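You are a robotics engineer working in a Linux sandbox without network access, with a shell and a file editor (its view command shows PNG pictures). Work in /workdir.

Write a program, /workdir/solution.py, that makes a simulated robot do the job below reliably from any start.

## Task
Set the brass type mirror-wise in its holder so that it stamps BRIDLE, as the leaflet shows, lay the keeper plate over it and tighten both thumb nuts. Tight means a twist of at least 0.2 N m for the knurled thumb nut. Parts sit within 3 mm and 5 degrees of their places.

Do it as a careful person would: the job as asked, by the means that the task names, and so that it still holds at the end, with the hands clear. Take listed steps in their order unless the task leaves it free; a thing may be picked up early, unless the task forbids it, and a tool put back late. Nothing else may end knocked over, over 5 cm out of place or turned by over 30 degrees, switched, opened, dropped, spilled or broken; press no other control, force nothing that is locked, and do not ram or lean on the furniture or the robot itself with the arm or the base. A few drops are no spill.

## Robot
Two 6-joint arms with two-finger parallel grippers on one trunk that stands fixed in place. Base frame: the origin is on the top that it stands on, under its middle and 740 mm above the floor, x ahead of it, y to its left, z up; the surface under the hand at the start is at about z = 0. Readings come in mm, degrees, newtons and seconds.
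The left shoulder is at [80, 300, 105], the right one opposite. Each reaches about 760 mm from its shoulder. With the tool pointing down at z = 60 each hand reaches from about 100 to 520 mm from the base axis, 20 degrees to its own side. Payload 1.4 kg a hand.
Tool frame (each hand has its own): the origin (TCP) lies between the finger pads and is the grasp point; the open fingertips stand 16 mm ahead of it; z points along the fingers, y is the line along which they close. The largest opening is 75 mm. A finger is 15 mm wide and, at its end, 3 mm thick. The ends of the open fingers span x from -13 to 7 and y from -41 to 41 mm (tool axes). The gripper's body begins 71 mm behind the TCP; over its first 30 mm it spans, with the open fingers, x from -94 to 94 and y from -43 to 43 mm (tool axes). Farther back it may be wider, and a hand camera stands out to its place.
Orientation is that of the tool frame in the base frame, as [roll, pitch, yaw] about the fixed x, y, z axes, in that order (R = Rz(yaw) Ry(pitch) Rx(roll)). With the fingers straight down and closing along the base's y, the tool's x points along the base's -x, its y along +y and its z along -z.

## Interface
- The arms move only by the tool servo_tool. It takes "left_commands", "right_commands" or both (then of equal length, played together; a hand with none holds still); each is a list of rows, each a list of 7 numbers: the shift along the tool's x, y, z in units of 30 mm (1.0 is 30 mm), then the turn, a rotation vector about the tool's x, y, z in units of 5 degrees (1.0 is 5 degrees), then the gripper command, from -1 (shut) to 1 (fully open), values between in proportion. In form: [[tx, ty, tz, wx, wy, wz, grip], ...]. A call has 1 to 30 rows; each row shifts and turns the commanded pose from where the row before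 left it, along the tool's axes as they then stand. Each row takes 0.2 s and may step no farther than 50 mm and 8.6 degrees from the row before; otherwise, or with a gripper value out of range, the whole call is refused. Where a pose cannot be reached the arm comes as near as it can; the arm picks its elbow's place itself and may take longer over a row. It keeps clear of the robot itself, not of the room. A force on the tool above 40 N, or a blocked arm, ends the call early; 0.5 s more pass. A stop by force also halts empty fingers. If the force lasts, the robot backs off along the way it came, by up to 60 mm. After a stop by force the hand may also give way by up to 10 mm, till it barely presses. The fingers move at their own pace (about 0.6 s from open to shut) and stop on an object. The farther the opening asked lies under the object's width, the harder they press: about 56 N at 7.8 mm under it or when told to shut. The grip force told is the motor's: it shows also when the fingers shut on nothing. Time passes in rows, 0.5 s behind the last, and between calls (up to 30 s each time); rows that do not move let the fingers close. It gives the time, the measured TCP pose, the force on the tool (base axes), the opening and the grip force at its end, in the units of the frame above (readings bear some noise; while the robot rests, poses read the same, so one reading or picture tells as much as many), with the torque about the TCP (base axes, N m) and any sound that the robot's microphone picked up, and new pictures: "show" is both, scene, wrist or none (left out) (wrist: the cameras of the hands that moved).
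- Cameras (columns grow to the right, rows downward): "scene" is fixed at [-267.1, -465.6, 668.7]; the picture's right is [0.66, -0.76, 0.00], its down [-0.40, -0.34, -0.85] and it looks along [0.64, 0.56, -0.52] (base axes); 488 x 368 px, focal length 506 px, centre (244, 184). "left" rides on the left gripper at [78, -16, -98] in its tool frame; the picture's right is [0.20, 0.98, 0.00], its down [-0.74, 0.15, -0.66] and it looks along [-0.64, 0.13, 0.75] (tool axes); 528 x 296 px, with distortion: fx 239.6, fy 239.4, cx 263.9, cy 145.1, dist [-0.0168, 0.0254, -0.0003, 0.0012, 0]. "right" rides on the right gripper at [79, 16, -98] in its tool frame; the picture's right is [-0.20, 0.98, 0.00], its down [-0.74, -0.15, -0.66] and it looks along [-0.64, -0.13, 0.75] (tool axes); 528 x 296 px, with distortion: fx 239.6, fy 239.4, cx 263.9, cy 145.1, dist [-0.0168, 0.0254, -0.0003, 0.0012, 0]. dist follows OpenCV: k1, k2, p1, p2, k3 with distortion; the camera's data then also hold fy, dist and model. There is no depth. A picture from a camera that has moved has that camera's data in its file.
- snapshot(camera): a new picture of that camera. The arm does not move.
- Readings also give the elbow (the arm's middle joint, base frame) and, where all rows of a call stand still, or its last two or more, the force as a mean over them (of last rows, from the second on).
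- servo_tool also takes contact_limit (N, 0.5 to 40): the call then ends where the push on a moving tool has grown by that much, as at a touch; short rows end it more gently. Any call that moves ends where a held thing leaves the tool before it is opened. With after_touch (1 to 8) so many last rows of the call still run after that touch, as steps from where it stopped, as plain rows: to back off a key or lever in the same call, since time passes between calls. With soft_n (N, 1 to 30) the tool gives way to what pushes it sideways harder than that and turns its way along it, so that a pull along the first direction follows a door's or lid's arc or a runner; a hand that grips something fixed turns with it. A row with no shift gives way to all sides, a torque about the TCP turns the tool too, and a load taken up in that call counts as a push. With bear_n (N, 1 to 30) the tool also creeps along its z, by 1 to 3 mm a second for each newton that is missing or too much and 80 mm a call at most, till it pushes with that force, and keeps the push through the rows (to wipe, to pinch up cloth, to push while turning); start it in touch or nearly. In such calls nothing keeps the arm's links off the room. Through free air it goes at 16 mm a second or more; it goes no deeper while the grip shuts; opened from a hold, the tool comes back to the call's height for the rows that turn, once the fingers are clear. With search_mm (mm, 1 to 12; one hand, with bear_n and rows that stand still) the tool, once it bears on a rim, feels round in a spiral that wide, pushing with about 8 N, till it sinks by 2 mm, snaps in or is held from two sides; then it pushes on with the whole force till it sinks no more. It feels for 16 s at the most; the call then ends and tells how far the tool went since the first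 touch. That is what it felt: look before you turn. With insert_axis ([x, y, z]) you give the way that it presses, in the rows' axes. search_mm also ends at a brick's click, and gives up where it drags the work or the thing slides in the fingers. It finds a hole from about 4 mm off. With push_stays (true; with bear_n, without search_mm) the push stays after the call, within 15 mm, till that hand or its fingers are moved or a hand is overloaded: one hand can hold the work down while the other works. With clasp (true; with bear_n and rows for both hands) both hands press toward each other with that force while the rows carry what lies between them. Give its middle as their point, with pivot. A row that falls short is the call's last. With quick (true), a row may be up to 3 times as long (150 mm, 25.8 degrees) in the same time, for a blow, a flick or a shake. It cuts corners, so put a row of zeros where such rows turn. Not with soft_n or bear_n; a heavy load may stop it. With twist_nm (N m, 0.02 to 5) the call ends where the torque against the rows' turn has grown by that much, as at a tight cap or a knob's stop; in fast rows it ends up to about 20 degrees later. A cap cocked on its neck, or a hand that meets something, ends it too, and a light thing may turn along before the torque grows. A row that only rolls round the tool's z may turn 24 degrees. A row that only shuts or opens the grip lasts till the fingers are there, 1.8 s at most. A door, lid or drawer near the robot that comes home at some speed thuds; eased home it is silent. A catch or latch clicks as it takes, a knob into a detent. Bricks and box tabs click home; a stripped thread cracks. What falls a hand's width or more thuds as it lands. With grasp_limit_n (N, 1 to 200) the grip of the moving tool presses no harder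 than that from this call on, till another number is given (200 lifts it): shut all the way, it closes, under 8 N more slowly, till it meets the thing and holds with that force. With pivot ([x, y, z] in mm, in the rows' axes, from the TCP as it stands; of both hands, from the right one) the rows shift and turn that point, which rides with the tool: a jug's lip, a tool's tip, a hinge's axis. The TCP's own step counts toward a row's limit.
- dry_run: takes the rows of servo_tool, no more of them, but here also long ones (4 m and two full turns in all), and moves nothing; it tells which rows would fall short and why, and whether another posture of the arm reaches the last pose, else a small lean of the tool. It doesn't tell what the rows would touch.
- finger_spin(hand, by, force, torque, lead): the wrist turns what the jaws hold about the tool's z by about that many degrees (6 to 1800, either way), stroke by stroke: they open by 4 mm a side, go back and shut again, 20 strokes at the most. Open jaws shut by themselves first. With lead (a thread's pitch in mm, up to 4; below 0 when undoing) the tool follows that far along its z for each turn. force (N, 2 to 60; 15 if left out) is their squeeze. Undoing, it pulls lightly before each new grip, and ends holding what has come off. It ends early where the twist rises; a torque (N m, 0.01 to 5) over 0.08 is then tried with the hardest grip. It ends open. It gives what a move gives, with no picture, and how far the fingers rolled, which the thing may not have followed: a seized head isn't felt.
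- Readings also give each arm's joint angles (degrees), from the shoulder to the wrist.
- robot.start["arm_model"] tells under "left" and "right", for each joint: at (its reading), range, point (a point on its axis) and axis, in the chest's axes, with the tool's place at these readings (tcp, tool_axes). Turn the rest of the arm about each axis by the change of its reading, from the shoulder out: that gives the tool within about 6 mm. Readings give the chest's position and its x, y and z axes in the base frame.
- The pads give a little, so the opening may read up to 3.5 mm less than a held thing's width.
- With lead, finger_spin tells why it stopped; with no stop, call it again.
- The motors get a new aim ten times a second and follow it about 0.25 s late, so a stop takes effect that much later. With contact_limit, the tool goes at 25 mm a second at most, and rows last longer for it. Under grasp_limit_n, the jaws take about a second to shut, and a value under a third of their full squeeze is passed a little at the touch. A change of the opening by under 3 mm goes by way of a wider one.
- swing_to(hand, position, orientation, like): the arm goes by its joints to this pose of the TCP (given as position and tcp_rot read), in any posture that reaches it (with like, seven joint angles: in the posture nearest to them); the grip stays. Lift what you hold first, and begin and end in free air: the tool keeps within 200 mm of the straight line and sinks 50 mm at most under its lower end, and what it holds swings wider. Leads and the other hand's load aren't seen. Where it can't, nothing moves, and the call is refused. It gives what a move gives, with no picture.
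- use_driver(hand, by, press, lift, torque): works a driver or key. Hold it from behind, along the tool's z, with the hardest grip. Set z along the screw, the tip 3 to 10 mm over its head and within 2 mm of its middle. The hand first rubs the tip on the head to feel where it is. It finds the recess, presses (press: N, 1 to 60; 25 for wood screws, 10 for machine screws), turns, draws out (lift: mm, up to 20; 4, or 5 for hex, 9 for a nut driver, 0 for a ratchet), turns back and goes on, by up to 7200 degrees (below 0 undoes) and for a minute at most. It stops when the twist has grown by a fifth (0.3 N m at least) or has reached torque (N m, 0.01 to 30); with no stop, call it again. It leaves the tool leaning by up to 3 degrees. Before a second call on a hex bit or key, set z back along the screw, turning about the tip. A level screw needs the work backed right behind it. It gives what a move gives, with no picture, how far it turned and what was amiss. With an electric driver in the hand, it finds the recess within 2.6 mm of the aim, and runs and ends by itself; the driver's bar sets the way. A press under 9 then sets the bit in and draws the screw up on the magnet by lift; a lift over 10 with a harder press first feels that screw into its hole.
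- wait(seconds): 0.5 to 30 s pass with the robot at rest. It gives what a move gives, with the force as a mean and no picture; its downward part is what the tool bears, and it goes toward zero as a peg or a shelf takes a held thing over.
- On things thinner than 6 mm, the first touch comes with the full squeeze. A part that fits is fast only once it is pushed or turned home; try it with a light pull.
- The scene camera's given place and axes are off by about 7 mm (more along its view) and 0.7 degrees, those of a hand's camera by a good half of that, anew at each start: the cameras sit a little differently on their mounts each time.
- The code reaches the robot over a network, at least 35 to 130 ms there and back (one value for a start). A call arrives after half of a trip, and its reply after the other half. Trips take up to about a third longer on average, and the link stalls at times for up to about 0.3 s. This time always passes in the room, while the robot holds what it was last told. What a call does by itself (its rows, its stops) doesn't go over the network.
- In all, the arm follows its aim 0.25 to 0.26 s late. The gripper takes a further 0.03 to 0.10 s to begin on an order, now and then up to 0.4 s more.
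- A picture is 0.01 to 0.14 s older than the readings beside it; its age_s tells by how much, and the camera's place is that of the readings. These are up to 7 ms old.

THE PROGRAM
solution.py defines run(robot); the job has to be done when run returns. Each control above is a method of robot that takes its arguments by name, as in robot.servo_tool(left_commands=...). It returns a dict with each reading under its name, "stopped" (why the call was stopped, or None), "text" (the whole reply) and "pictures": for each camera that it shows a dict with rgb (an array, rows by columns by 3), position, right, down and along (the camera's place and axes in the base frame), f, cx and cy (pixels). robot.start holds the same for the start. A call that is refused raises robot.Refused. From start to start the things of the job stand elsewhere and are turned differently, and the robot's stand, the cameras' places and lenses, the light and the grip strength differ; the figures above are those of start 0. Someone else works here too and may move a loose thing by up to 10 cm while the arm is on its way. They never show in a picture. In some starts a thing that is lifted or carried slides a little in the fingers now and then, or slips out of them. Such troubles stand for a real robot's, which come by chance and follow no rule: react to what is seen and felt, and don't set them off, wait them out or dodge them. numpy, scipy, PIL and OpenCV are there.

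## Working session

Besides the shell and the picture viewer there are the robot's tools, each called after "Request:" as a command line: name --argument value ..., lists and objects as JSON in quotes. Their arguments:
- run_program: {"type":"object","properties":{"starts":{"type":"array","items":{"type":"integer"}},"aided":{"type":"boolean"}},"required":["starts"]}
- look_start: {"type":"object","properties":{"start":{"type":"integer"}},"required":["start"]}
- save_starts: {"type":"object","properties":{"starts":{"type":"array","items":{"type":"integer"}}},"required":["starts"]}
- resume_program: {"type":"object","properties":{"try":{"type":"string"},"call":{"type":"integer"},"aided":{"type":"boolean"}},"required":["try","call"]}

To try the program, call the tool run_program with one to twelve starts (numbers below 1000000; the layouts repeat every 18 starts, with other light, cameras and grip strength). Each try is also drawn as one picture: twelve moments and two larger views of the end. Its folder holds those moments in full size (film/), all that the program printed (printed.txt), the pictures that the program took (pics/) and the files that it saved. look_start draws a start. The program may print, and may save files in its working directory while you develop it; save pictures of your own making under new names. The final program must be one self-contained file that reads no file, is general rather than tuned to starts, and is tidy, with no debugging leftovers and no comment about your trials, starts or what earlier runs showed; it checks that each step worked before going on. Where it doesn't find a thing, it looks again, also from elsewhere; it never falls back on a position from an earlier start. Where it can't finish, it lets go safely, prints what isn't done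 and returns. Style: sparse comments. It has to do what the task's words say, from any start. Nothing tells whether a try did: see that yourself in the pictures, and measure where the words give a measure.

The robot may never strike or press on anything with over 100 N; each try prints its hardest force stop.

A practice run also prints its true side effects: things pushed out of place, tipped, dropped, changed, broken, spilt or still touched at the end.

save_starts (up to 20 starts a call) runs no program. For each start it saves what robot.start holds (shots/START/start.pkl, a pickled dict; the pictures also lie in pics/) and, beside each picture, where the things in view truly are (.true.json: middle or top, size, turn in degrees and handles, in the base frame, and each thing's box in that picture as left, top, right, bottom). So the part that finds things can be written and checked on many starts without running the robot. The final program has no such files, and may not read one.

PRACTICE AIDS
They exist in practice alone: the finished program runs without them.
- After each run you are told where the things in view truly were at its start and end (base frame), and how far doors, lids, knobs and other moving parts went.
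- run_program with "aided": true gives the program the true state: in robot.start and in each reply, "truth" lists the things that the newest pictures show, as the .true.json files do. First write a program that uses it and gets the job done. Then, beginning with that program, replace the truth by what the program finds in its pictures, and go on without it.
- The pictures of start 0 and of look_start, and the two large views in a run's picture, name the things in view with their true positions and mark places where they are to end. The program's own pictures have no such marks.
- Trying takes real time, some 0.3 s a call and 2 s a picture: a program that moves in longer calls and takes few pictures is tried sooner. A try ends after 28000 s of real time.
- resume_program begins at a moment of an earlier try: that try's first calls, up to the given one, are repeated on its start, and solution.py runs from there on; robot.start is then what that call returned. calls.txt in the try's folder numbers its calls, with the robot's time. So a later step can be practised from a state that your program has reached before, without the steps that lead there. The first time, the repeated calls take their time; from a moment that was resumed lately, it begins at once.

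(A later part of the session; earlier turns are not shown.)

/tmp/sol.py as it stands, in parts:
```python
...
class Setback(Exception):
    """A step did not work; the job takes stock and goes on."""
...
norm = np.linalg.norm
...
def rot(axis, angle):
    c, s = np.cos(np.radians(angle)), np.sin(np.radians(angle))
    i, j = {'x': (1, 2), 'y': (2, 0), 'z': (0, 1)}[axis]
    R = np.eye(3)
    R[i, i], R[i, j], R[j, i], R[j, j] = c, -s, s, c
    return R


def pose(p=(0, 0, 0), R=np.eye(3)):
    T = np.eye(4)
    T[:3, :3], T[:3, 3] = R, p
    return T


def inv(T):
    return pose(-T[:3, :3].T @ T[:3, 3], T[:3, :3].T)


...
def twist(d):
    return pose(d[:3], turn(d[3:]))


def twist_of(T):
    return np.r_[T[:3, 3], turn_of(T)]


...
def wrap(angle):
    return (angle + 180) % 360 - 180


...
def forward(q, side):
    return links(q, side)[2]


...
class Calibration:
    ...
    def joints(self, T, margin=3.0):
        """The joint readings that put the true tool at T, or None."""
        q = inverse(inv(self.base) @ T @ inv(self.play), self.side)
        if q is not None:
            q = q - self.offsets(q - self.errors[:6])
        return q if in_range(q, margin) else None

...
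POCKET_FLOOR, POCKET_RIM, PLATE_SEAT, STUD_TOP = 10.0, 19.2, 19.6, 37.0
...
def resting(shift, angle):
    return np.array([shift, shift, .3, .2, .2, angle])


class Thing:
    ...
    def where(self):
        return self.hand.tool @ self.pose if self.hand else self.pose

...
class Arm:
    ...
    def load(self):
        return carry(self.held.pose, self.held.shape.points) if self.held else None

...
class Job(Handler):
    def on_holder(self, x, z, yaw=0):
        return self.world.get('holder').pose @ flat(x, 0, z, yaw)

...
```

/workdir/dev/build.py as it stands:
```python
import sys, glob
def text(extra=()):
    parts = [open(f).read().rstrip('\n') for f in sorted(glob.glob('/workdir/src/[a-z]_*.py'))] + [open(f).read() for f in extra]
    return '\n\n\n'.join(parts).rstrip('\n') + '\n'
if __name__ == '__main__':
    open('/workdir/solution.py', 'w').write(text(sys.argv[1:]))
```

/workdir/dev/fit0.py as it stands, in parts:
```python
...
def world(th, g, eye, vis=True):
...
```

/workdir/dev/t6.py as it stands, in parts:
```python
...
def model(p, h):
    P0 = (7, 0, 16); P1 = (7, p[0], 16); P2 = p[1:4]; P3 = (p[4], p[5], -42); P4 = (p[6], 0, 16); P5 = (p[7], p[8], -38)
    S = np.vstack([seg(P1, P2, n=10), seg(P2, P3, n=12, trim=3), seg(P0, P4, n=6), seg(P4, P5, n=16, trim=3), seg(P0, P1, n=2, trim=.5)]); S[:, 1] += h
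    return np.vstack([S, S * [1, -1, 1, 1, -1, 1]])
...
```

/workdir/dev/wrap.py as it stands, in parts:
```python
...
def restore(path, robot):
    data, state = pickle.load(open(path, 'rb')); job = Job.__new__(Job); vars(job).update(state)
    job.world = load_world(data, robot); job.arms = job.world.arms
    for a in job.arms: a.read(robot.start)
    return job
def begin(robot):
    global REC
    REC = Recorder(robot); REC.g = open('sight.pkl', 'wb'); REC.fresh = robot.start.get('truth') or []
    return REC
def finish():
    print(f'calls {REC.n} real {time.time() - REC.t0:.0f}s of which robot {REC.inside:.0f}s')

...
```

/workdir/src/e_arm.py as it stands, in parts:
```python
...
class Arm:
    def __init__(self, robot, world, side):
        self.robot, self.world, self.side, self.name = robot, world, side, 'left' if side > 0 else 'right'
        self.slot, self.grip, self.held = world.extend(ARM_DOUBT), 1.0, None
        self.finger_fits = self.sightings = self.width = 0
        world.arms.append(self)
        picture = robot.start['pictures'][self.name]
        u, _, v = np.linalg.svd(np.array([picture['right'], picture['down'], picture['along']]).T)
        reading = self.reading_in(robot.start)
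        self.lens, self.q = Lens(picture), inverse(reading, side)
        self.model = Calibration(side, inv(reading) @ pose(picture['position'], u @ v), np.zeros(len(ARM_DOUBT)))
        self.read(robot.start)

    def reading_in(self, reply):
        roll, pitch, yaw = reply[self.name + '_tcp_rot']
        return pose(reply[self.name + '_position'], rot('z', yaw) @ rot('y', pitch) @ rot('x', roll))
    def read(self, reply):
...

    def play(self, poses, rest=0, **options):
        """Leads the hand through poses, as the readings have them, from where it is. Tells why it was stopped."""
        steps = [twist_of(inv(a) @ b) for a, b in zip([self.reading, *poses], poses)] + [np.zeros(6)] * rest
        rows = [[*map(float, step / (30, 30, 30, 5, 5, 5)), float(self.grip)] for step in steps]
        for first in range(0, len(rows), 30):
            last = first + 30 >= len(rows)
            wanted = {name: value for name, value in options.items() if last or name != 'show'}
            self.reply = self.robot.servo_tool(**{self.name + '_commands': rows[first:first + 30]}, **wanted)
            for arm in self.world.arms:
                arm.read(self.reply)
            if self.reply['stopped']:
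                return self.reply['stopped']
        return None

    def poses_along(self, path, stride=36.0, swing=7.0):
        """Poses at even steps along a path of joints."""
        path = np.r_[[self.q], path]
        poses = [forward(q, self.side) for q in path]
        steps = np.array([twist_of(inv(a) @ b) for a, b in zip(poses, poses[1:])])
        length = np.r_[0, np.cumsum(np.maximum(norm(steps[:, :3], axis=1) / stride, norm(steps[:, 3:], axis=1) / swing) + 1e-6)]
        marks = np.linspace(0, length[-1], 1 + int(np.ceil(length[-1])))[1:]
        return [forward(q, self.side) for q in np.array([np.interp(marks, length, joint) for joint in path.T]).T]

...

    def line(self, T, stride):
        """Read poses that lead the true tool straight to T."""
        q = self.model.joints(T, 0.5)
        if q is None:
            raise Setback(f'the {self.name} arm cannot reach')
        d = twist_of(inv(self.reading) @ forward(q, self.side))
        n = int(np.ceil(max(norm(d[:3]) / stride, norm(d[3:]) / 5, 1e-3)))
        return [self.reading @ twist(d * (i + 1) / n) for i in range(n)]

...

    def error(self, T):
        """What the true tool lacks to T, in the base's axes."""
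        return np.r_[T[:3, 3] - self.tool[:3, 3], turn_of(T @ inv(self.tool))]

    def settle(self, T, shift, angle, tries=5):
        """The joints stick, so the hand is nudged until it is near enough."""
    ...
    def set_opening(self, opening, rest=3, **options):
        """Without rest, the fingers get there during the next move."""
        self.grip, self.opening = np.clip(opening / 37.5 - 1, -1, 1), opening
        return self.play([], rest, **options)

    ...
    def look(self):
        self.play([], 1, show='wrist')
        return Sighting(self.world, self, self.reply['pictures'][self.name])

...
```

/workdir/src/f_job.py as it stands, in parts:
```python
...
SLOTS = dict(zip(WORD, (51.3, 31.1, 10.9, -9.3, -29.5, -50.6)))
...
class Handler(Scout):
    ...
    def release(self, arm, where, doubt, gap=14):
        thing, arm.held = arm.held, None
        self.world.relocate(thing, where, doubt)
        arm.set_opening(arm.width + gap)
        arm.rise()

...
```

View /workdir/start0/pics/000_scene.png

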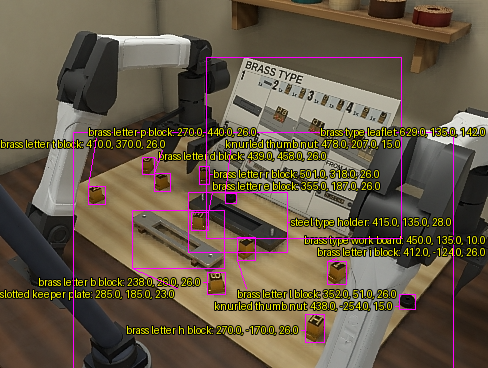

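```bash
cd /workdir; cat runs/008_start0/calls.txt | head -60; ls runs/008_start0 runs/008_start0/pics | head -60; cat runs/008_start0/printed.txt | tail -60; cat dev/x1.py dev/rp.py dev/lib.py
```

```text
1 2.4 s servo_tool
2 4.0 s servo_tool
3 6.2 s servo_tool
4 9.6 s servo_tool
5 10.4 s servo_tool
6 13.6 s servo_tool
7 14.4 s servo_tool
8 18.4 s servo_tool
9 19.2 s servo_tool
10 22.3 s servo_tool
11 24.3 s servo_tool
12 25.1 s servo_tool
13 30.7 s servo_tool
14 31.5 s servo_tool
15 35.4 s servo_tool
16 36.1 s servo_tool
17 40.2 s servo_tool
18 42.6 s servo_tool
19 43.4 s servo_tool
20 46.2 s servo_tool
21 49.5 s servo_tool
22 50.3 s servo_tool
23 51.5 s servo_tool
24 53.5 s servo_tool
25 54.3 s servo_tool
26 55.9 s servo_tool
27 57.1 s servo_tool
28 58.0 s servo_tool
29 63.0 s servo_tool
30 63.8 s servo_tool
31 66.1 s servo_tool
32 66.9 s servo_tool
33 68.1 s servo_tool
34 69.0 s servo_tool
35 69.8 s servo_tool
36 70.6 s servo_tool
37 71.4 s servo_tool
38 72.2 s servo_tool
39 73.2 s servo_tool
40 74.0 s servo_tool
41 74.8 s servo_tool
42 75.9 s servo_tool
43 76.8 s servo_tool
44 77.6 s servo_tool
45 78.4 s servo_tool
46 79.2 s servo_tool
47 80.0 s servo_tool
48 80.8 s servo_tool
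49 81.6 s servo_tool
50 82.5 s servo_tool
51 83.3 s servo_tool
runs/008_start0:
calls.txt
cp19.pkl
cp30.pkl
cp41.pkl
film
film.png
log.pkl
pics
printed.txt
sight.pkl
solution.py

runs/008_start0/pics:
000_left.json
000_left.png
000_right.json
000_right.png
000_scene.json
000_scene.png
006_right.json
006_right.png
009_right.json
009_right.png
011_right.json
011_right.png
016_left.json
016_left.png
019_left.json
019_left.png
021_left.json
021_left.png
026_right.json
026_right.png
030_left.json
030_left.png
040_left.json
040_left.png
042_left.json
042_left.png
053_left.json
053_left.png
064_left.json
064_left.png
  [0] pic 1 l 0.4s 
  [0] pic 2 r 0.4s 
  [5] pic 3 r 1.0s holder 0.9,-2.7,-0.5,1 | leaflet@534,135,-90 | E -0.0,-3.2,-0.1,1 | L 1.6,-3.3,-0.1,0 | nut -0.2,-2.1,-0.2,0 hints [('block', [495.0, 309.0])]
  [7] pic 4 r 0.6s B 4.0,-7.6,-0.1,1 hints [('block', [495.0, 309.0]), ('block', [263.0, 430.0]), ('block', [408.0, 370.0])]
  [9] pic 5 r 0.5s leaflet@534,135,-89 | I -1.2,-2.2,-0.1,2 | H -0.1,-4.6,-0.1,1 hints [('block', [495.0, 309.0]), ('block', [263.0, 430.0]), ('block', [408.0, 370.0])]
  [12] pic 6 l 0.4s P 3.0,5.6,-0.1,3 | D 3.1,12.5,-0.1,3 hints [('block', [495.0, 309.0]), ('block', [408.0, 370.0])]
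  [14] pic 7 l 0.4s holder 0.4,-2.3,-0.5,0 | H 0.9,-5.1,-0.1,1 hints [('block', [495.0, 309.0]), ('block', [408.0, 370.0])]
  [16] pic 8 l 0.4s holder 1.1,-1.6,-0.6,1 | leaflet@535,135,-89 | E 0.2,-2.3,-0.1,1 | L 1.8,-2.4,-0.0,0 | nut 0.1,-0.9,-0.2,0 | B 1.8,-4.4,-0.1,1 | R -1.1,-0.6,-0.1,0 hints [('block', [408.0, 370.0])]
  [19] pic 9 r 0.4s holder 0.8,-1.8,-0.5,0 | L 1.0,-2.5,-0.1,0 | I 1.0,-3.3,-0.0,2 | nut 2.0,-3.3,-0.2,0 hints [('block', [408.0, 370.0])]
== checkpoint 19 
[19] choose_grasp 
[19] pick B left at [238.93  21.89] grasp [0. 0. 0.] cost 0
  [22] pic 10 l 0.4s holder 0.6,-1.7,-0.5,0 | E -0.3,-2.1,-0.1,0 | L 0.9,-2.6,-0.1,0 | B 0.7,-4.2,-0.1,1 hints [('block', [408.0, 370.0])]
    [23] move [-2.96 -0.62  0.49 -0.31  0.37 -0.5 ] -> [-1.49 -0.45  0.89 -0.12  0.1  -0.12] F [-0.3 -0.2  0.2] 
    [24] move [ -1.49  -0.45 -34.59  -0.12   0.1   -0.12] -> [-1.41  0.09 -2.66  0.09  0.22 -0.1 ] F [ 1.1 -0.4 -0.4] {'contact_limit': 22}
    [25] move [-1.41  0.09 -7.66  0.09  0.22 -0.1 ] -> [ 0.55  0.12  0.45 -0.06 -0.17  0.2 ] F [-0.6 -0.3  0.7] 
    [27] move [ 0.    0.   55.21  0.    0.    0.  ] -> [ 2.07 -2.47  6.83 -0.75 -0.57  0.04] F [-0.2  0.5 -2. ] 
    [28] move [0.   0.   7.12 0.   0.   0.  ] -> [-1.47  0.38 -0.65  0.14  0.02 -0.1 ] F [ 0.5 -2.  -2.4] 
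  [30] pic 11 l 0.3s holder 0.5,-1.6,-0.5,0 | leaflet@534,134,-89 | L 1.0,-2.4,-0.2,0 | B* 1.1,-1.8,-1.2,0 hints [('block', [408.0, 370.0])]
== checkpoint 30 
opening 21.4 [ -0.4    0.16  30.13  -0.03 179.48  -0.44] [ 36.79  37.19  60.98  79.03  88.91 -51.25]
    [31] move [  0.76   7.68 -33.66   0.87   0.25   0.11] -> [ 0.61 -0.65  3.08 -0.06 -0.78  0.12] F [ 1.3 -0.3 -1.1] {'contact_limit': 22}
  [32] pic 12 l 0.3s holder 0.4,-1.6,-0.4,0 | leaflet@534,134,-89 | L 1.0,-2.4,-0.3,0 | B* 0.5,-1.4,-0.2,0 hints [('block', [408.0, 370.0])]
    [33] move [ 0.95 -0.43  1.43 -0.18 -1.03  0.02] -> [ 0.07  1.46  0.65 -0.01 -0.13  0.21] F [ 3.  -1.7 -0.9] 
    [34] move [ 0.07  1.46  0.65 -0.01 -0.13  0.21] -> [ 0.18 -1.13  0.42 -0.01 -0.14  0.01] F [ 2.5 -0.5 -0.9] 
    [35] move [ 0.18 -1.13  0.42 -0.01 -0.14  0.01] -> [ 0.47 -0.74  0.23 -0.02 -0.02 -0.29] F [-0.4  0.1 -2.1] 
    [36] move [ 0.47 -0.74  0.23 -0.02 -0.02 -0.29] -> [ 0.26  0.07 -0.74 -0.02  0.17  0.11] F [-1.2  1.1 -2.5] 
    [37] move [ 0.26  0.07 -0.74 -0.02  0.17  0.11] -> [-0.93 -0.41 -1.02  0.08  0.27  0.01] F [-0.7 -0.3 -0.7] 
    [38] move [-0.93 -0.41 -1.02  0.08  0.27  0.01] -> [-0.33 -0.43 -0.45 -0.02  0.17  0.01] F [ 0.5 -0.5 -1.7] 
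    [39] move [-0.33 -0.43 -0.45 -0.02  0.17  0.01] -> [ 0.47 -1.34  0.11 -0.11 -0.03 -0.09] F [-2.4  1.7 -1.6] 
    [40] move [ 0.47 -1.34  0.11 -0.11 -0.03 -0.09] -> [-0.96  1.87 -2.27  0.27  0.48  0.1 ] F [-0.5  1.2 -1.4] 
  [41] pic 13 l 0.3s holder 0.4,-1.6,-0.4,0 | leaflet@534,134,-89 | L 1.0,-2.4,-0.3,-0 | B* 0.5,-2.5,-0.5,0 hints [('block', [408.0, 370.0])]
== checkpoint 41 
    [42] move [-1.77  1.57 -2.29  0.26  0.55  0.15] -> [-0.76  0.73 -0.47  0.07  0.05  0.06] F [-0.1  0.  -0.2] 
    [43] move [-0.76  0.73 -0.47  0.07  0.05  0.06] -> [-0.35  0.23  0.01 -0.02 -0.05  0.06] F [ 0.6  0.1 -1.6] 
    [44] move [-0.35  0.23  0.01 -0.02 -0.05  0.06] -> [-0.26  0.13 -0.   -0.02 -0.15  0.06] F [ 0.2 -0.1 -0.9] 
    [45] move [ 0.  0. -3.  0.  0.  0.] -> [ 1.74 -0.19  0.65 -0.2  -0.2   0.1 ] F [-2.2  2.5 -0.6] 
[-5.19 -1.67  8.56 -0.35  0.22 -0.16]
    [46] move [ 0.  0. -3.  0.  0.  0.] -> [-0.49 -0.69 -3.01  0.    0.   -0.1 ] F [-0.2  0.1  1. ] 
[-5.88 -1.18  8.57 -0.35  0.22 -0.06]
    [47] move [ 0.  0. -3.  0.  0.  0.] -> [-0.2 -0.3 -3.  -0.   0.  -0.1] F [ 0.9 -1.3  3.8] 
[-6.17 -0.98  8.57 -0.35  0.22  0.04]
    [48] move [ 0.  0. -3.  0.  0.  0.] -> [ 0.33  0.17 -2.94  0.28  0.4   0.09] F [ 0.8 -1.2  3.2] 
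[-5.85 -1.1   8.51  0.05 -0.07 -0.05]
    [49] move [ 0.  0. -3.  0.  0.  0.] -> [-0.19 -0.31 -2.5  -0.    0.   -0.1 ] F [ 0.4 -0.7  4.6] 
[-6.16 -0.91  8.01  0.06 -0.07  0.05]
    [50] move [ 0.  0. -3.  0.  0.  0.] -> [ 0.21  0.19 -2.97  0.09  0.2   0.1 ] F [ 0.9 -0.5  7.3] 
[-5.92 -1.01  7.99  0.25 -0.16 -0.05]
  [51] pic 14 l 0.3s holder 0.3,-1.6,-0.4,0 | leaflet@534,134,-89 | L 1.0,-2.4,-0.3,-0 | B* 1.3,-1.9,-1.3,0 hints [('block', [408.0, 370.0])]
[-5.93 -1.3   8.68  0.23 -0.07 -0.01]
calls 51 real 95s of which robot 88s
def run(robot):
    robot = begin(robot)
    try:
        job = Job(robot); job.survey(); checkpoint(job)
        arm, place = job.fetch(lambda: job.block('B'), lambda: job.block_places('B'))
        job.hover(arm, place @ inv(arm.held.pose)); checkpoint(job)
        print('opening', arm.opening, twist_of(arm.held.pose), arm.q)
        aim = lambda dx, z: job.on_holder(SLOTS['B'] - dx, z) @ inv(arm.held.pose)
        arm.lower(aim(5, POCKET_RIM + 5)); job.look(arm)
        arm.settle(aim(5, POCKET_RIM + 3), .4, .5, 8); job.look(arm); checkpoint(job)
        arm.settle(aim(5, POCKET_RIM + 3), .4, .5, 8)
        for z in (0, -3, -6, -9, -12, -15):
            arm.move(raised(arm.tool, -3), 5); print(twist_of(inv(job.on_holder(SLOTS['B'], POCKET_FLOOR)) @ arm.held.where()))
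        job.look(arm); print(twist_of(inv(job.on_holder(SLOTS['B'], POCKET_FLOOR)) @ arm.held.where()))
    except Exception: traceback.print_exc(file=sys.stdout)
    finish()
"""rp.py run cols scale pics... : re-runs the sightings from their saved states and draws them"""
from lib import *
exec(open('/workdir/dev/wrap.py').read().replace('Sighting.__init__ = _logged', ''), vars(sol))
def records(path):
    out = []
    with open(path, 'rb') as f:
        while True:
            try: out.append(pickle.load(f))
            except Exception: return out
def redo(rec):
    n, data, name, pic, truth = rec; w = sol.load_world(data); arm = next(a for a in w.arms if a.name == name)
    return Sighting(w, arm, pic)
def rundir(r):
    import glob; return glob.glob(f'/workdir/runs/*{r}')[-1] if not os.path.isdir(r) else r
if __name__ == '__main__':
    R = records(rundir(sys.argv[1]) + '/sight.pkl'); ims = []; k = float(sys.argv[3])
    first = pickle.loads(R[0][1])['world']['pictures']
    ids = [i for a in sys.argv[4:] for i in (range(int(a.split('-')[0]), int(a.split('-')[-1]) + 1))] or range(first + 1, first + len(R) + 1)
    for i in ids:
        rec = R[i - 1 - first]; S = redo(rec); im = overlay(S, rec[3]['rgb'], k) if k > 0 else np.ascontiguousarray(cv2.resize(rec[3]['rgb'], None, fx=-k, fy=-k, interpolation=cv2.INTER_CUBIC)[::-1, ::-1, ::-1])
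        cv2.putText(im, f'{i} [{rec[0]}]', (4, 14), 0, .5, (0, 255, 255), 1); ims.append(im)
        print(i, sol.truth_errors(S.world, rec[4], S.arm)[:230])
    montage(ims, '/tmp/m.png', int(sys.argv[2]))
import os; os.environ['OMP_NUM_THREADS'] = os.environ['OPENBLAS_NUM_THREADS'] = '1'
import sys, pickle, json, time, types; sys.path.insert(0, '/workdir/dev')
import build
from mont import montage
open('/tmp/sol.py', 'w').write(build.text()); sys.path.insert(0, '/tmp')
import sol
from sol import *
np.set_printoptions(precision=2, suppress=True, linewidth=200)
def tname(t):
    n = t['name']
    return n.split()[2].upper() if 'letter' in n else 'nut' if 'nut' in n else 'plate' if 'plate' in n else 'holder' if 'holder' in n else 'leaflet' if 'leaflet' in n else None
def truth_of(s):
    th = {}
    for c in ('scene', 'left', 'right'):
        for t in json.load(open(f'/workdir/shots/{s % 18}/pics/000_{c}.true.json'))['things']: th[(t['name'], tuple(t['centre']))] = t
    return list(th.values())
def errors(world, truth):
    out = []
    for th in world.things:
        c = [t for t in truth if tname(t) == th.name]; W = th.where()
        if th.name == 'leaflet': out.append(f'leaf {W[0,3]:.0f},{W[1,3]:.0f},{heading(W):.0f}'); continue
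        if not c: out.append(f'{th.name}? {W[:3,3].round(0)}'); continue
        t = min(c, key=lambda t: norm(np.array(t['centre'][:2]) - W[:2, 3])); d = W[:2, 3] - t['centre'][:2]
        a = 0 if th.name == 'nut' else wrap(heading(W) - t['yaw'])
        if th.name in 'IH' or not th.small: a = wrap(2 * a) / 2
        out.append(f"{th.name}{'!' * th.misses} {d[0]:.1f},{d[1]:.1f},{a:.0f}")
    return ' | '.join(out)
def overlay(S, rgb, k=2):
    im = cv2.resize(rgb[..., ::-1], None, fx=k, fy=k, interpolation=cv2.INTER_CUBIC)
    cs = cv2.findContours(cv2.resize(S.view.mask, None, fx=k, fy=k), cv2.RETR_LIST, cv2.CHAIN_APPROX_NONE)[0]; cv2.drawContours(im, cs, -1, (255, 0, 255), 1)
    labels = []
    for th in S.world.things:
        if th.hand not in (None, S.arm): continue
        M = S.relative(th); uv, n, _ = Fit(S.view, th.shape, M, np.eye(6), S.blockers(th)).edges(M)
        c = (0, 255, 0) if th.seen == S.world.pictures else (0, 0, 255)
        for p in (uv + .5) * k - .5: cv2.circle(im, tuple(np.round(p * 16).astype(int)), 8, c, -1, cv2.LINE_AA, 4)
        if len(uv): labels.append((th.name, uv.mean(0) * k, c))
    for kind, spot in S.world.hints:
        p = carry(inv(S.arm.camera), spot)
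        if p[2] > 30: cv2.circle(im, tuple((S.view.project(p) * k).astype(int)), 14, (255, 255, 0), 1)
    im = np.ascontiguousarray(im[::-1, ::-1])
    for n, p, c in labels: cv2.putText(im, n, (int(im.shape[1] - p[0] + 15), int(im.shape[0] - p[1] - 15)), 0, .5, c, 1)
    return im
```

```bash
cd /workdir; ls pics start0/pics runs/002_start1 runs/002_start1/* | head -80; python3 - <<'E'
import json
d=json.load(open('/workdir/shots/0/pics/000_scene.true.json'))
for t in d['things']: print(t)
print({k:v for k,v in d.items() if k!='things'})
E
```

```text
pics:
m.png
m0.png
m1.png
m2.png

runs/002_start1:
pics

runs/002_start1/pics:
000_left.json
000_left.png
000_right.json
000_right.png
000_scene.json
000_scene.png

start0/pics:
000_left.json
000_left.png
000_right.json
000_right.png
000_scene.json
000_scene.png
{'name': 'brass letter b block', 'centre': [238.0, 26.0, 26.0], 'size': [20.0, 32.0, 34.0], 'yaw': 53.0, 'tilt': 0, 'foot_top_z': [9.0, 43.0], 'box': [207, 272, 225, 294]}
{'name': 'brass letter r block', 'centre': [501.0, 318.0, 26.0], 'size': [20.0, 32.0, 34.0], 'yaw': -38.0, 'tilt': 0, 'foot_top_z': [9.0, 43.0], 'box': [199, 166, 209, 184]}
{'name': 'brass letter i block', 'centre': [412.0, -124.0, 26.0], 'size': [20.0, 32.0, 34.0], 'yaw': 80.0, 'tilt': 0, 'foot_top_z': [9.0, 43.0], 'box': [327, 261, 346, 284]}
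{'name': 'brass letter d block', 'centre': [439.0, 458.0, 26.0], 'size': [20.0, 32.0, 34.0], 'yaw': -64.0, 'tilt': 0, 'foot_top_z': [9.0, 43.0], 'box': [142, 157, 154, 174]}
{'name': 'brass letter l block', 'centre': [352.0, 51.0, 26.0], 'size': [20.0, 32.0, 34.0], 'yaw': 85.0, 'tilt': 0, 'foot_top_z': [9.0, 43.0], 'box': [237, 237, 255, 260]}
{'name': 'brass letter e block', 'centre': [355.0, 187.0, 26.0], 'size': [20.0, 32.0, 34.0], 'yaw': 27.0, 'tilt': 0, 'foot_top_z': [9.0, 43.0], 'box': [191, 212, 208, 230]}
{'name': 'slotted keeper plate', 'centre': [285.0, 185.0, 23.0], 'size': [232.0, 46.0, 8.0], 'yaw': -90.0, 'tilt': 0, 'foot_top_z': [19.0, 27.0], 'box': [132, 210, 224, 268]}
{'name': 'knurled thumb nut', 'centre': [478.0, 207.0, 15.0], 'size': [28.0, 26.0, 12.0], 'yaw': -5.0, 'tilt': 0, 'foot_top_z': [9.0, 21.0], 'box': [225, 193, 236, 203]}
{'name': 'knurled thumb nut', 'centre': [438.0, -254.0, 15.0], 'size': [28.0, 26.0, 12.0], 'yaw': 26.0, 'tilt': 0, 'foot_top_z': [9.0, 21.0], 'box': [399, 294, 415, 309]}
{'name': 'brass letter t block', 'centre': [410.0, 370.0, 26.0], 'size': [20.0, 32.0, 34.0], 'yaw': -97.0, 'tilt': 0, 'foot_top_z': [9.0, 43.0], 'box': [154, 173, 170, 191]}
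{'name': 'steel type holder', 'centre': [415.0, 135.0, 28.0], 'size': [236.0, 58.0, 37.0], 'yaw': -90.0, 'tilt': 0, 'foot_top_z': [9.0, 46.0], 'box': [188, 192, 287, 252]}
{'name': 'brass type work board', 'centre': [450.0, 135.0, 10.0], 'size': [800.0, 560.0, 19.0], 'yaw': -90.0, 'tilt': 0, 'foot_top_z': [0.0, 19.0], 'box': [73, 132, 453, 368]}
{'name': 'brass letter h block', 'centre': [270.0, -170.0, 26.0], 'size': [20.0, 32.0, 34.0], 'yaw': -84.0, 'tilt': 0, 'foot_top_z': [9.0, 43.0], 'box': [305, 314, 324, 342]}
{'name': 'brass letter p block', 'centre': [270.0, 440.0, 26.0], 'size': [20.0, 32.0, 34.0], 'yaw': -95.0, 'tilt': 0, 'foot_top_z': [9.0, 43.0], 'box': [88, 186, 105, 204]}
{'name': 'brass type leaflet', 'centre': [629.0, 135.0, 142.0], 'size': [420.0, 193.0, 265.0], 'yaw': -90.0, 'tilt': 0, 'foot_top_z': [9.0, 274.0], 'box': [206, 57, 401, 238]}
{'time_s': 0.0}
```

```bash
cd /workdir/dev; python3 rp.py 008_start0 2 -2 8 11 12 14
```

```text
8 holder 1.1,-1.6,-0.6,1 | leaflet@535,135,-89 | E 0.2,-2.3,-0.1,1 | L 1.8,-2.4,-0.0,0 | nut 0.1,-0.9,-0.2,0 | B 1.8,-4.4,-0.1,1 | R -1.1,-0.6,-0.1,0 hints [('block', [408.0, 370.0])]
11 holder 0.5,-1.6,-0.5,0 | leaflet@534,134,-89 | L 1.0,-2.4,-0.2,0 | B* 1.1,-1.8,-1.2,0 hints [('block', [408.0, 370.0])]
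12 holder 0.4,-1.6,-0.4,0 | leaflet@534,134,-89 | L 1.0,-2.4,-0.3,0 | B* 0.5,-1.4,-0.2,0 hints [('block', [408.0, 370.0])]
14 holder 0.3,-1.6,-0.4,0 | leaflet@534,134,-89 | L 1.0,-2.4,-0.3,-0 | B* 1.3,-1.9,-1.3,0 hints [('block', [408.0, 370.0])]
```

View /tmp/m.png

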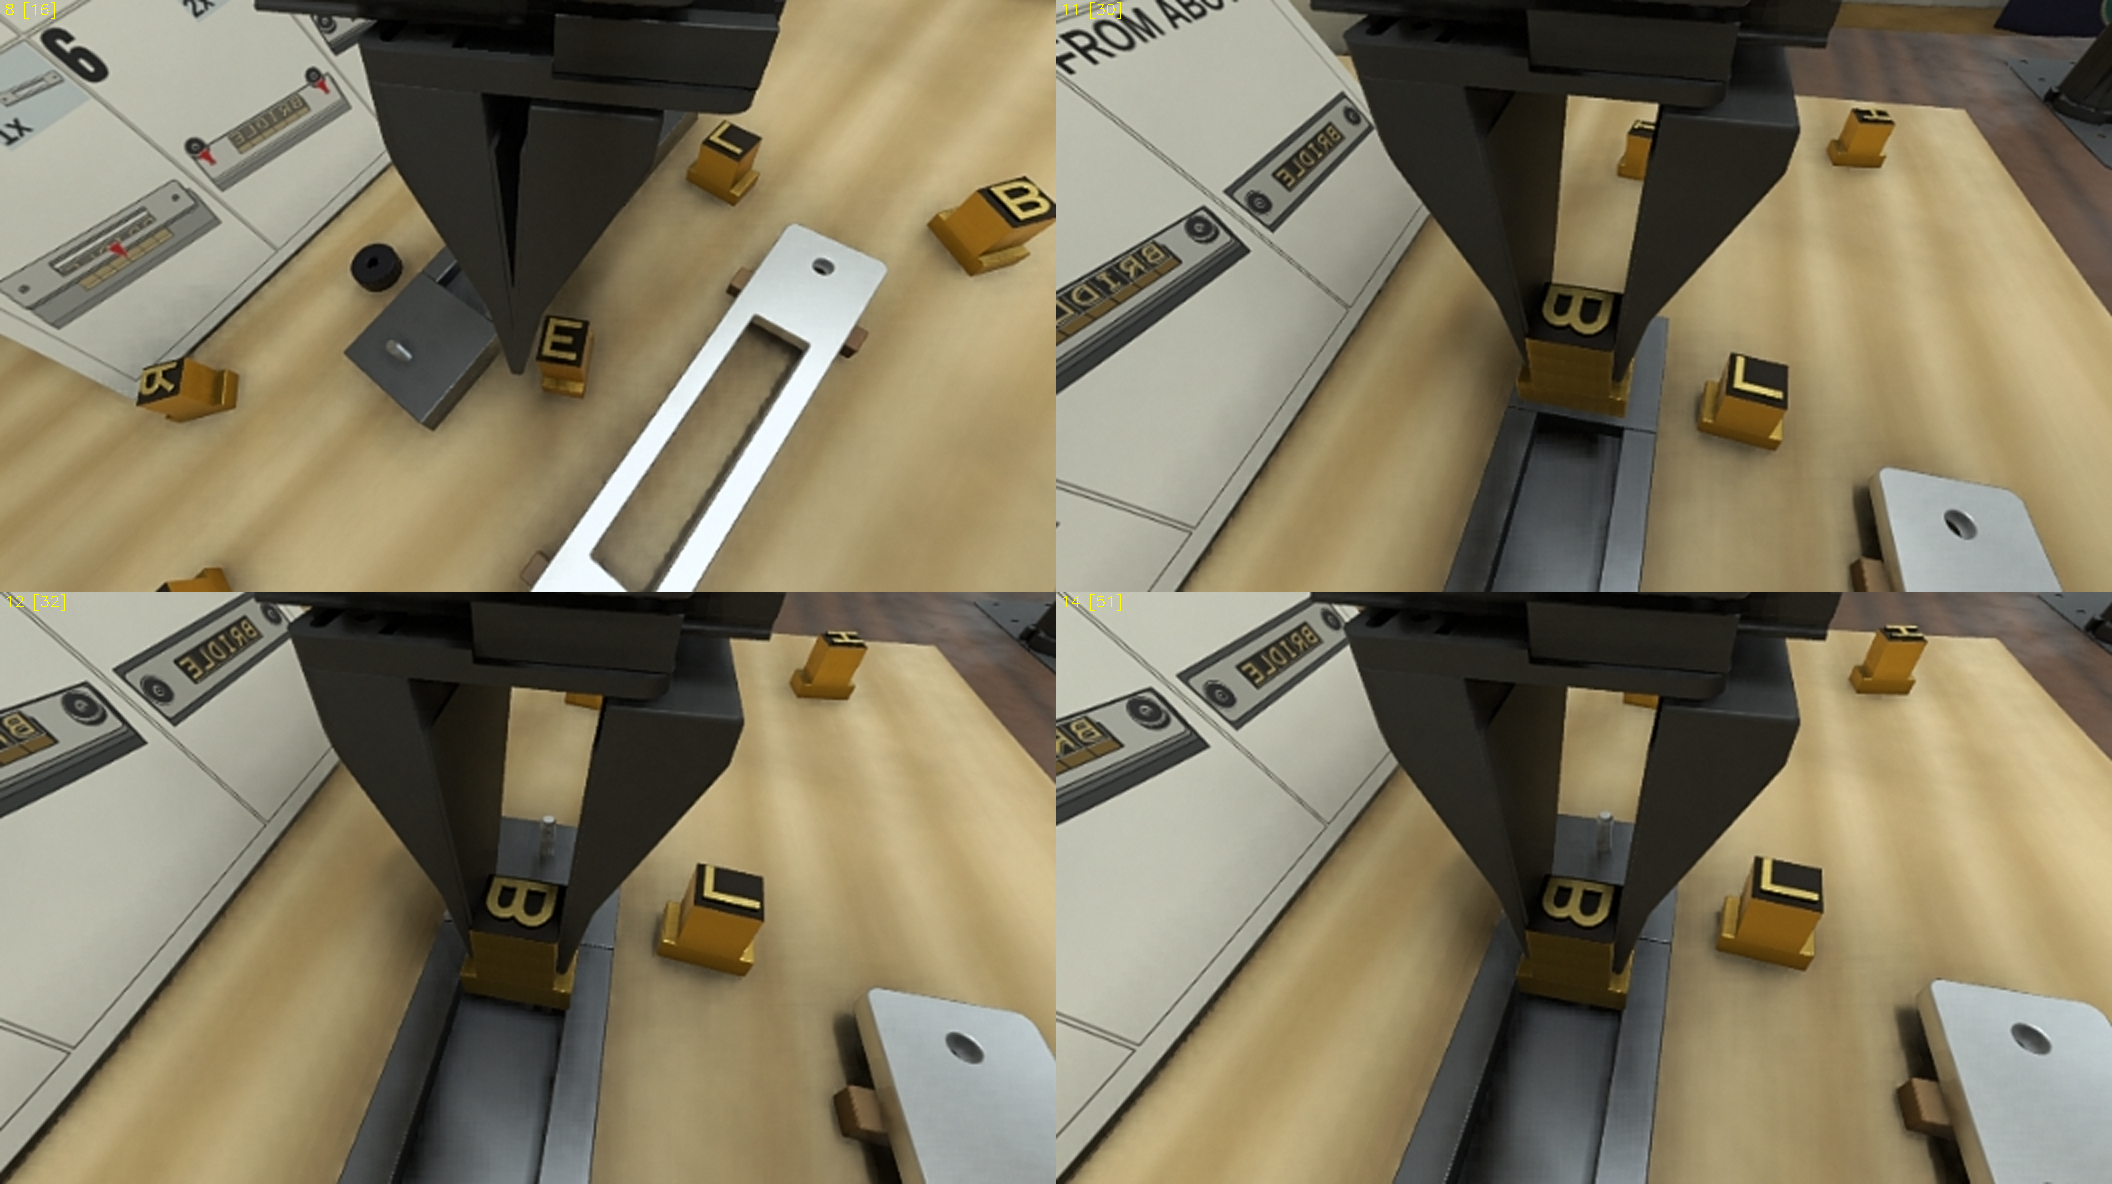

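```bash
cd /workdir; python3 - <<'E'
import re
p='src/e_arm.py'; s=open(p).read()
old=s[s.index("    def play(self"):s.index("    def poses_along")]
new='''    def play(self, poses, rest=0, start=None, **options):
        """Leads the hand through poses, as the readings have them, from where it is. Tells why it was stopped."""
        poses = [self.reading if start is None else start, *poses]
        steps = [twist_of(inv(a) @ b) for a, b in zip(poses, poses[1:])] + [np.zeros(6)] * rest
        rows = [[*map(float, step / (30, 30, 30, 5, 5, 5)), float(self.grip)] for step in steps]
        self.aim = poses[-1]
        for first in range(0, len(rows), 30):
            last = first + 30 >= len(rows)
            wanted = {name: value for name, value in options.items() if last or name != 'show'}
            if self.call('servo_tool', **{self.name + '_commands': rows[first:first + 30]}, **wanted):
                return self.reply['stopped']
        return None

    def call(self, control, **arguments):
        self.reply = getattr(self.robot, control)(**arguments)
        for arm in self.world.arms:
            arm.read(self.reply)
        return self.reply['stopped']

'''
s=s.replace(old,new)
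old=s[s.index("    def line(self"):s.index("    def error(self")]
new='''    def line(self, start, T, stride):
        """Read poses that lead the true tool straight to T."""
        q = self.model.joints(T, 0.5)
        if q is None:
            raise Setback(f'the {self.name} arm cannot reach')
        d = twist_of(inv(start) @ forward(q, self.side))
        n = int(np.ceil(max(norm(d[:3]) / stride, norm(d[3:]) / 5, 1e-3)))
        return [start @ twist(d * (i + 1) / n) for i in range(n)]

    def move(self, T, stride=20.0, **options):
        return self.play(self.line(self.reading, T, stride), **options)

    def press(self, targets, stride=3.0, **options):
        """Leads the aim on from where it was left; the soft joints turn what the hand lags behind into force."""
        poses = [self.aim]
        for T in targets:
            poses += self.line(poses[-1], T, stride)
        return self.play(poses[1:], start=self.aim, **options)

    def ease(self):
        self.press([self.tool], 8)

'''
s=s.replace(old,new)
s=s.replace('''        self.grip, self.opening = np.clip(opening / 37.5 - 1, -1, 1), opening
        return self.play([], rest, **options)''','''        self.grip, self.opening = np.clip(opening / 37.5 - 1, -1, 1), opening
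        return self.play([], rest, self.aim, **options)''')
s=s.replace("self.play([], 1, show='wrist')","self.play([], 1, self.aim, show='wrist')")
s=s.replace("        self.read(robot.start)\n\n","        self.read(robot.start)\n        self.aim = self.reading\n\n")
open(p,'w').write(s)
p='dev/wrap.py'; s=open(p).read()
s=s.replace("    for a in job.arms: a.read(robot.start)\n","    for a in job.arms:\n        a.read(robot.start)\n        if not hasattr(a, 'aim'): a.aim = a.reading\n")
open(p,'w').write(s)
E
cat > dev/x3.py <<'E'
def run(robot):
    robot = begin(robot)
    try:
        job = restore('/workdir/runs/008_start0/cp30.pkl', robot); arm = job.arms[0]; thing = arm.held
        slot = SLOTS['B']
        def aim(back, across, z, tilt=0):
            return job.on_holder(slot - back, z) @ pose((0, across, 0), rot('x', tilt)) @ inv(thing.pose)
        def state(s=''): print('      ', s, twist_of(inv(job.on_holder(slot, POCKET_FLOOR)) @ thing.where()), 'F', arm.force, 'M', arm.moment)
        for rep in range(3):
            arm.settle(aim(5, 2.5, POCKET_RIM + 12, 5), 1.5, 1); state('high'); job.look(arm); state()
            arm.settle(aim(5, 2.5, POCKET_RIM + 4, 5), 1, 1); state('low'); arm.aim = arm.reading
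            if rep == 0:
                for t in ((5, 2.5, POCKET_RIM - 5, 5), (5, -5, POCKET_RIM - 6, 5), (5, -3, POCKET_FLOOR - 4, 2), (5, 0, POCKET_FLOOR - 5, 0), (-7, 0, POCKET_FLOOR - 3, 0)):
                    arm.press([aim(*t)]); state(str(t))
            else:
                arm.press([aim(*t) for t in ((5, 2.5, POCKET_RIM - 5, 5), (5, -5, POCKET_RIM - 6, 5), (5, -3, POCKET_FLOOR - 4, 2), (5, 0, POCKET_FLOOR - 5, 0), (-7, 0, POCKET_FLOOR - 3, 0))]); state('all')
            job.look(arm); state('looked')
            arm.ease(); state('eased')
            if rep < 2: arm.move(aim(3, 0, POCKET_RIM + 12), 5)
        job.release(arm, job.on_holder(slot, POCKET_FLOOR), resting(1, 1), 8)
        job.look(arm); print(twist_of(inv(job.on_holder(slot, POCKET_FLOOR)) @ thing.where()))
    except Exception: traceback.print_exc(file=sys.stdout)
    finish()
E
python3 dev/build.py dev/wrap.py dev/x3.py
```

```text
(no output)
```

Request:
resume_program --try "008_start0" --call 30 --aided true

```text
start 0: the program ran to its end; ended at 107 s after 36 calls; force stops 0; side effects: none; picture: runs/010_start0/film.png
truly, at the start (base frame, mm): brass letter b block middle [238.0, 26.0, 26.0], turned 53.0 degrees; brass letter r block middle [501.0, 318.0, 26.0], turned -38.0 degrees; brass letter i block middle [412.0, -124.0, 26.0], turned 80.0 degrees; brass letter d block middle [439.0, 458.0, 26.0], turned -64.0 degrees; brass letter l block middle [352.0, 51.0, 26.0], turned 85.0 degrees; brass letter e block middle [355.0, 187.0, 26.0], turned 27.0 degrees; slotted keeper plate middle [285.0, 185.0, 23.0], turned -90.0 degrees; knurled thumb nut middle [478.0, 207.0, 15.0], turned -5.0 degrees; knurled thumb nut middle [438.0, -254.0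, 15.0], turned 26.0 degrees; brass letter t block middle [410.0, 370.0, 26.0], turned -97.0 degrees; steel type holder middle [415.0, 135.0, 28.0], turned -90.0 degrees; brass type work board middle [450.0, 135.0, 10.0], turned -90.0 degrees; brass letter h block middle [270.0, -170.0, 26.0], turned -84.0 degrees; brass letter p block middle [270.0, 440.0, 26.0], turned -95.0 degrees; brass type leaflet middle [629.0, 135.0, 142.0], turned -90.0 degrees
truly, at the end (base frame, mm): brass letter b block middle [415.0, 84.0, 36.0], turned -89.0 degrees; brass letter r block middle [501.0, 318.0, 26.0], turned -38.0 degrees; brass letter i block middle [412.0, -124.0, 26.0], turned 80.0 degrees; brass letter d block middle [439.0, 458.0, 26.0], turned -64.0 degrees; brass letter l block middle [352.0, 51.0, 26.0], turned 85.0 degrees; brass letter e block middle [355.0, 187.0, 26.0], turned 27.0 degrees; slotted keeper plate middle [285.0, 185.0, 23.0], turned -90.0 degrees; knurled thumb nut middle [478.0, 207.0, 15.0], turned -5.0 degrees; knurled thumb nut middle [438.0, -254.0, 15.0], turned 26.0 degrees; steel type holder middle [415.0, 135.0, 28.0], turned -90.0 degrees; brass type work board middle [450.0, 135.0, 10.0], turned -90.0 degrees; brass type leaflet middle [629.0, 135.0, 142.0], turned -90.0 degrees; brass letter h block middle [270.0, -170.0, 26.0], turned -84.0 degrees; brass letter t block middle [410.0, 370.0, 26.0], turned -97.0 degrees; brass letter p block middle [270.0, 440.0, 26.0], turned -95.0 degrees
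 [-4.88  3.41 14.63  5.19 -0.29  0.08] F [-0.8 -0.2 -1.1] M [0.   0.01 0.  ]
       all [ 1.09 -0.03 -0.96  0.18  1.23  0.15] F [-1.  3. -2.] M [-0.04 -0.02 -0.05]
  [20] pic 15 l 0.3s holder 0.4,-1.7,-0.4,0 | leaflet@534,134,-89 | L 1.0,-2.5,-0.3,-0 hints [('block', [408.0, 370.0])]
       looked [ 0.89  0.51 -0.78  0.2   1.29  0.14] F [-1.5  1.8 -1.4] M [ 0.01 -0.01 -0.05]
       eased [-0.03  1.   -0.18  0.39  1.4   0.23] F [ 2.1 -2.3 -0.6] M [-0.01  0.08  0.04]
    [22] move [-0.86  3.71 21.38 -1.4   0.38 -0.23] -> [-0.88  1.68  5.92 -0.67 -0.01  0.03] F [-0.1 -1.1 -1.6] 
    [23] move [-1.01  3.68  5.81 -0.64 -5.01  0.01] -> [ 1.62 -1.04 -1.97  0.38 -0.66 -0.09] F [ 1.2 -0.8 -0.2] 
    [24] move [ 1.62 -1.04 -1.97  0.38 -0.66 -0.09] -> [-0.52 -0.73 -1.4   0.15  0.22 -0.18] F [ 3.4 -2.4 -1.1] 
       high [-5.65  3.14 22.61  5.22 -0.14  0.19] F [ 3.4 -2.4 -1.1] M [0.03 0.04 0.04]
  [25] pic 16 l 0.3s holder 0.4,-1.7,-0.4,0 | leaflet@534,134,-89 | L 1.1,-2.5,-0.3,-0 | B* 0.6,-2.0,-0.9,0 hints [('block', [408.0, 370.0])]
        [-4.92  1.44 21.11  5.   -0.1  -0.07] F [ 1.   0.5 -1.7] M [-0.04  0.01  0.  ]
    [26] move [ 1.08  0.03 -7.91  0.09  0.    0.07] -> [-0.73  0.42 -3.44  0.38  0.41 -0.04] F [ 0.3 -0.9 -1. ] 
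    [27] move [-0.73  0.42 -3.44  0.38  0.41 -0.04] -> [-0.71  0.38 -2.15  0.38  0.41 -0.04] F [ 0.2  0.3 -0.6] 
    [28] move [-0.71  0.38 -2.15  0.38  0.41 -0.04] -> [-0.01  0.21  2.21 -0.09 -0.19 -0.02] F [-0.9  0.7 -2.3] 
    [29] move [-0.01  0.21  2.21 -0.09 -0.19 -0.02] -> [ 0.09  0.22  1.91 -0.09 -0.19 -0.02] F [ 0.9 -0.8 -1.1] 
    [30] move [ 0.09  0.22  1.91 -0.09 -0.19 -0.02] -> [ 0.27 -0.35  0.9  -0.29 -0.1   0.08] F [ 0.5  0.5 -1.7] 
       low [-5.5   2.17 12.3   4.9   0.29 -0.1 ] F [ 0.5  0.5 -1.7] M [-0.02  0.01  0.03]
       all [ 0.93 -0.36 -0.7   0.13  0.73  0.23] F [-1.4  2.5 -1.9] M [-0.01  0.01 -0.01]
  [32] pic 17 l 0.3s holder 0.4,-1.7,-0.4,0 | leaflet@534,134,-89 | L 1.1,-2.5,-0.3,-0 hints [('block', [408.0, 370.0])]
       looked [ 0.8   0.42 -0.57  0.13  0.79  0.2 ] F [-1.1  2.9 -1.8] M [-0.04  0.   -0.04]
       eased [-0.12  1.27  0.04  0.22  0.89  0.19] F [ 0.9 -0.9 -1.3] M [ 0.01 -0.02 -0.02]
    [35] move [ 0.    0.   30.77  0.    0.    0.  ] -> [1.13 0.58 1.01 0.09 0.21 0.09] F [-1.9  2.1 -1.5] 
  [36] pic 18 l 0.3s holder 0.2,-1.8,-0.4,0 | leaflet@533,134,-89 | L 0.9,-2.6,-0.3,-0 | B 1.0,-1.8,0.1,-0 hints [('block', [408.0, 370.0])]
[-0.21  0.52  0.02 -0.01 -0.01  0.35]
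calls 36 real 68s of which robot 66s
```

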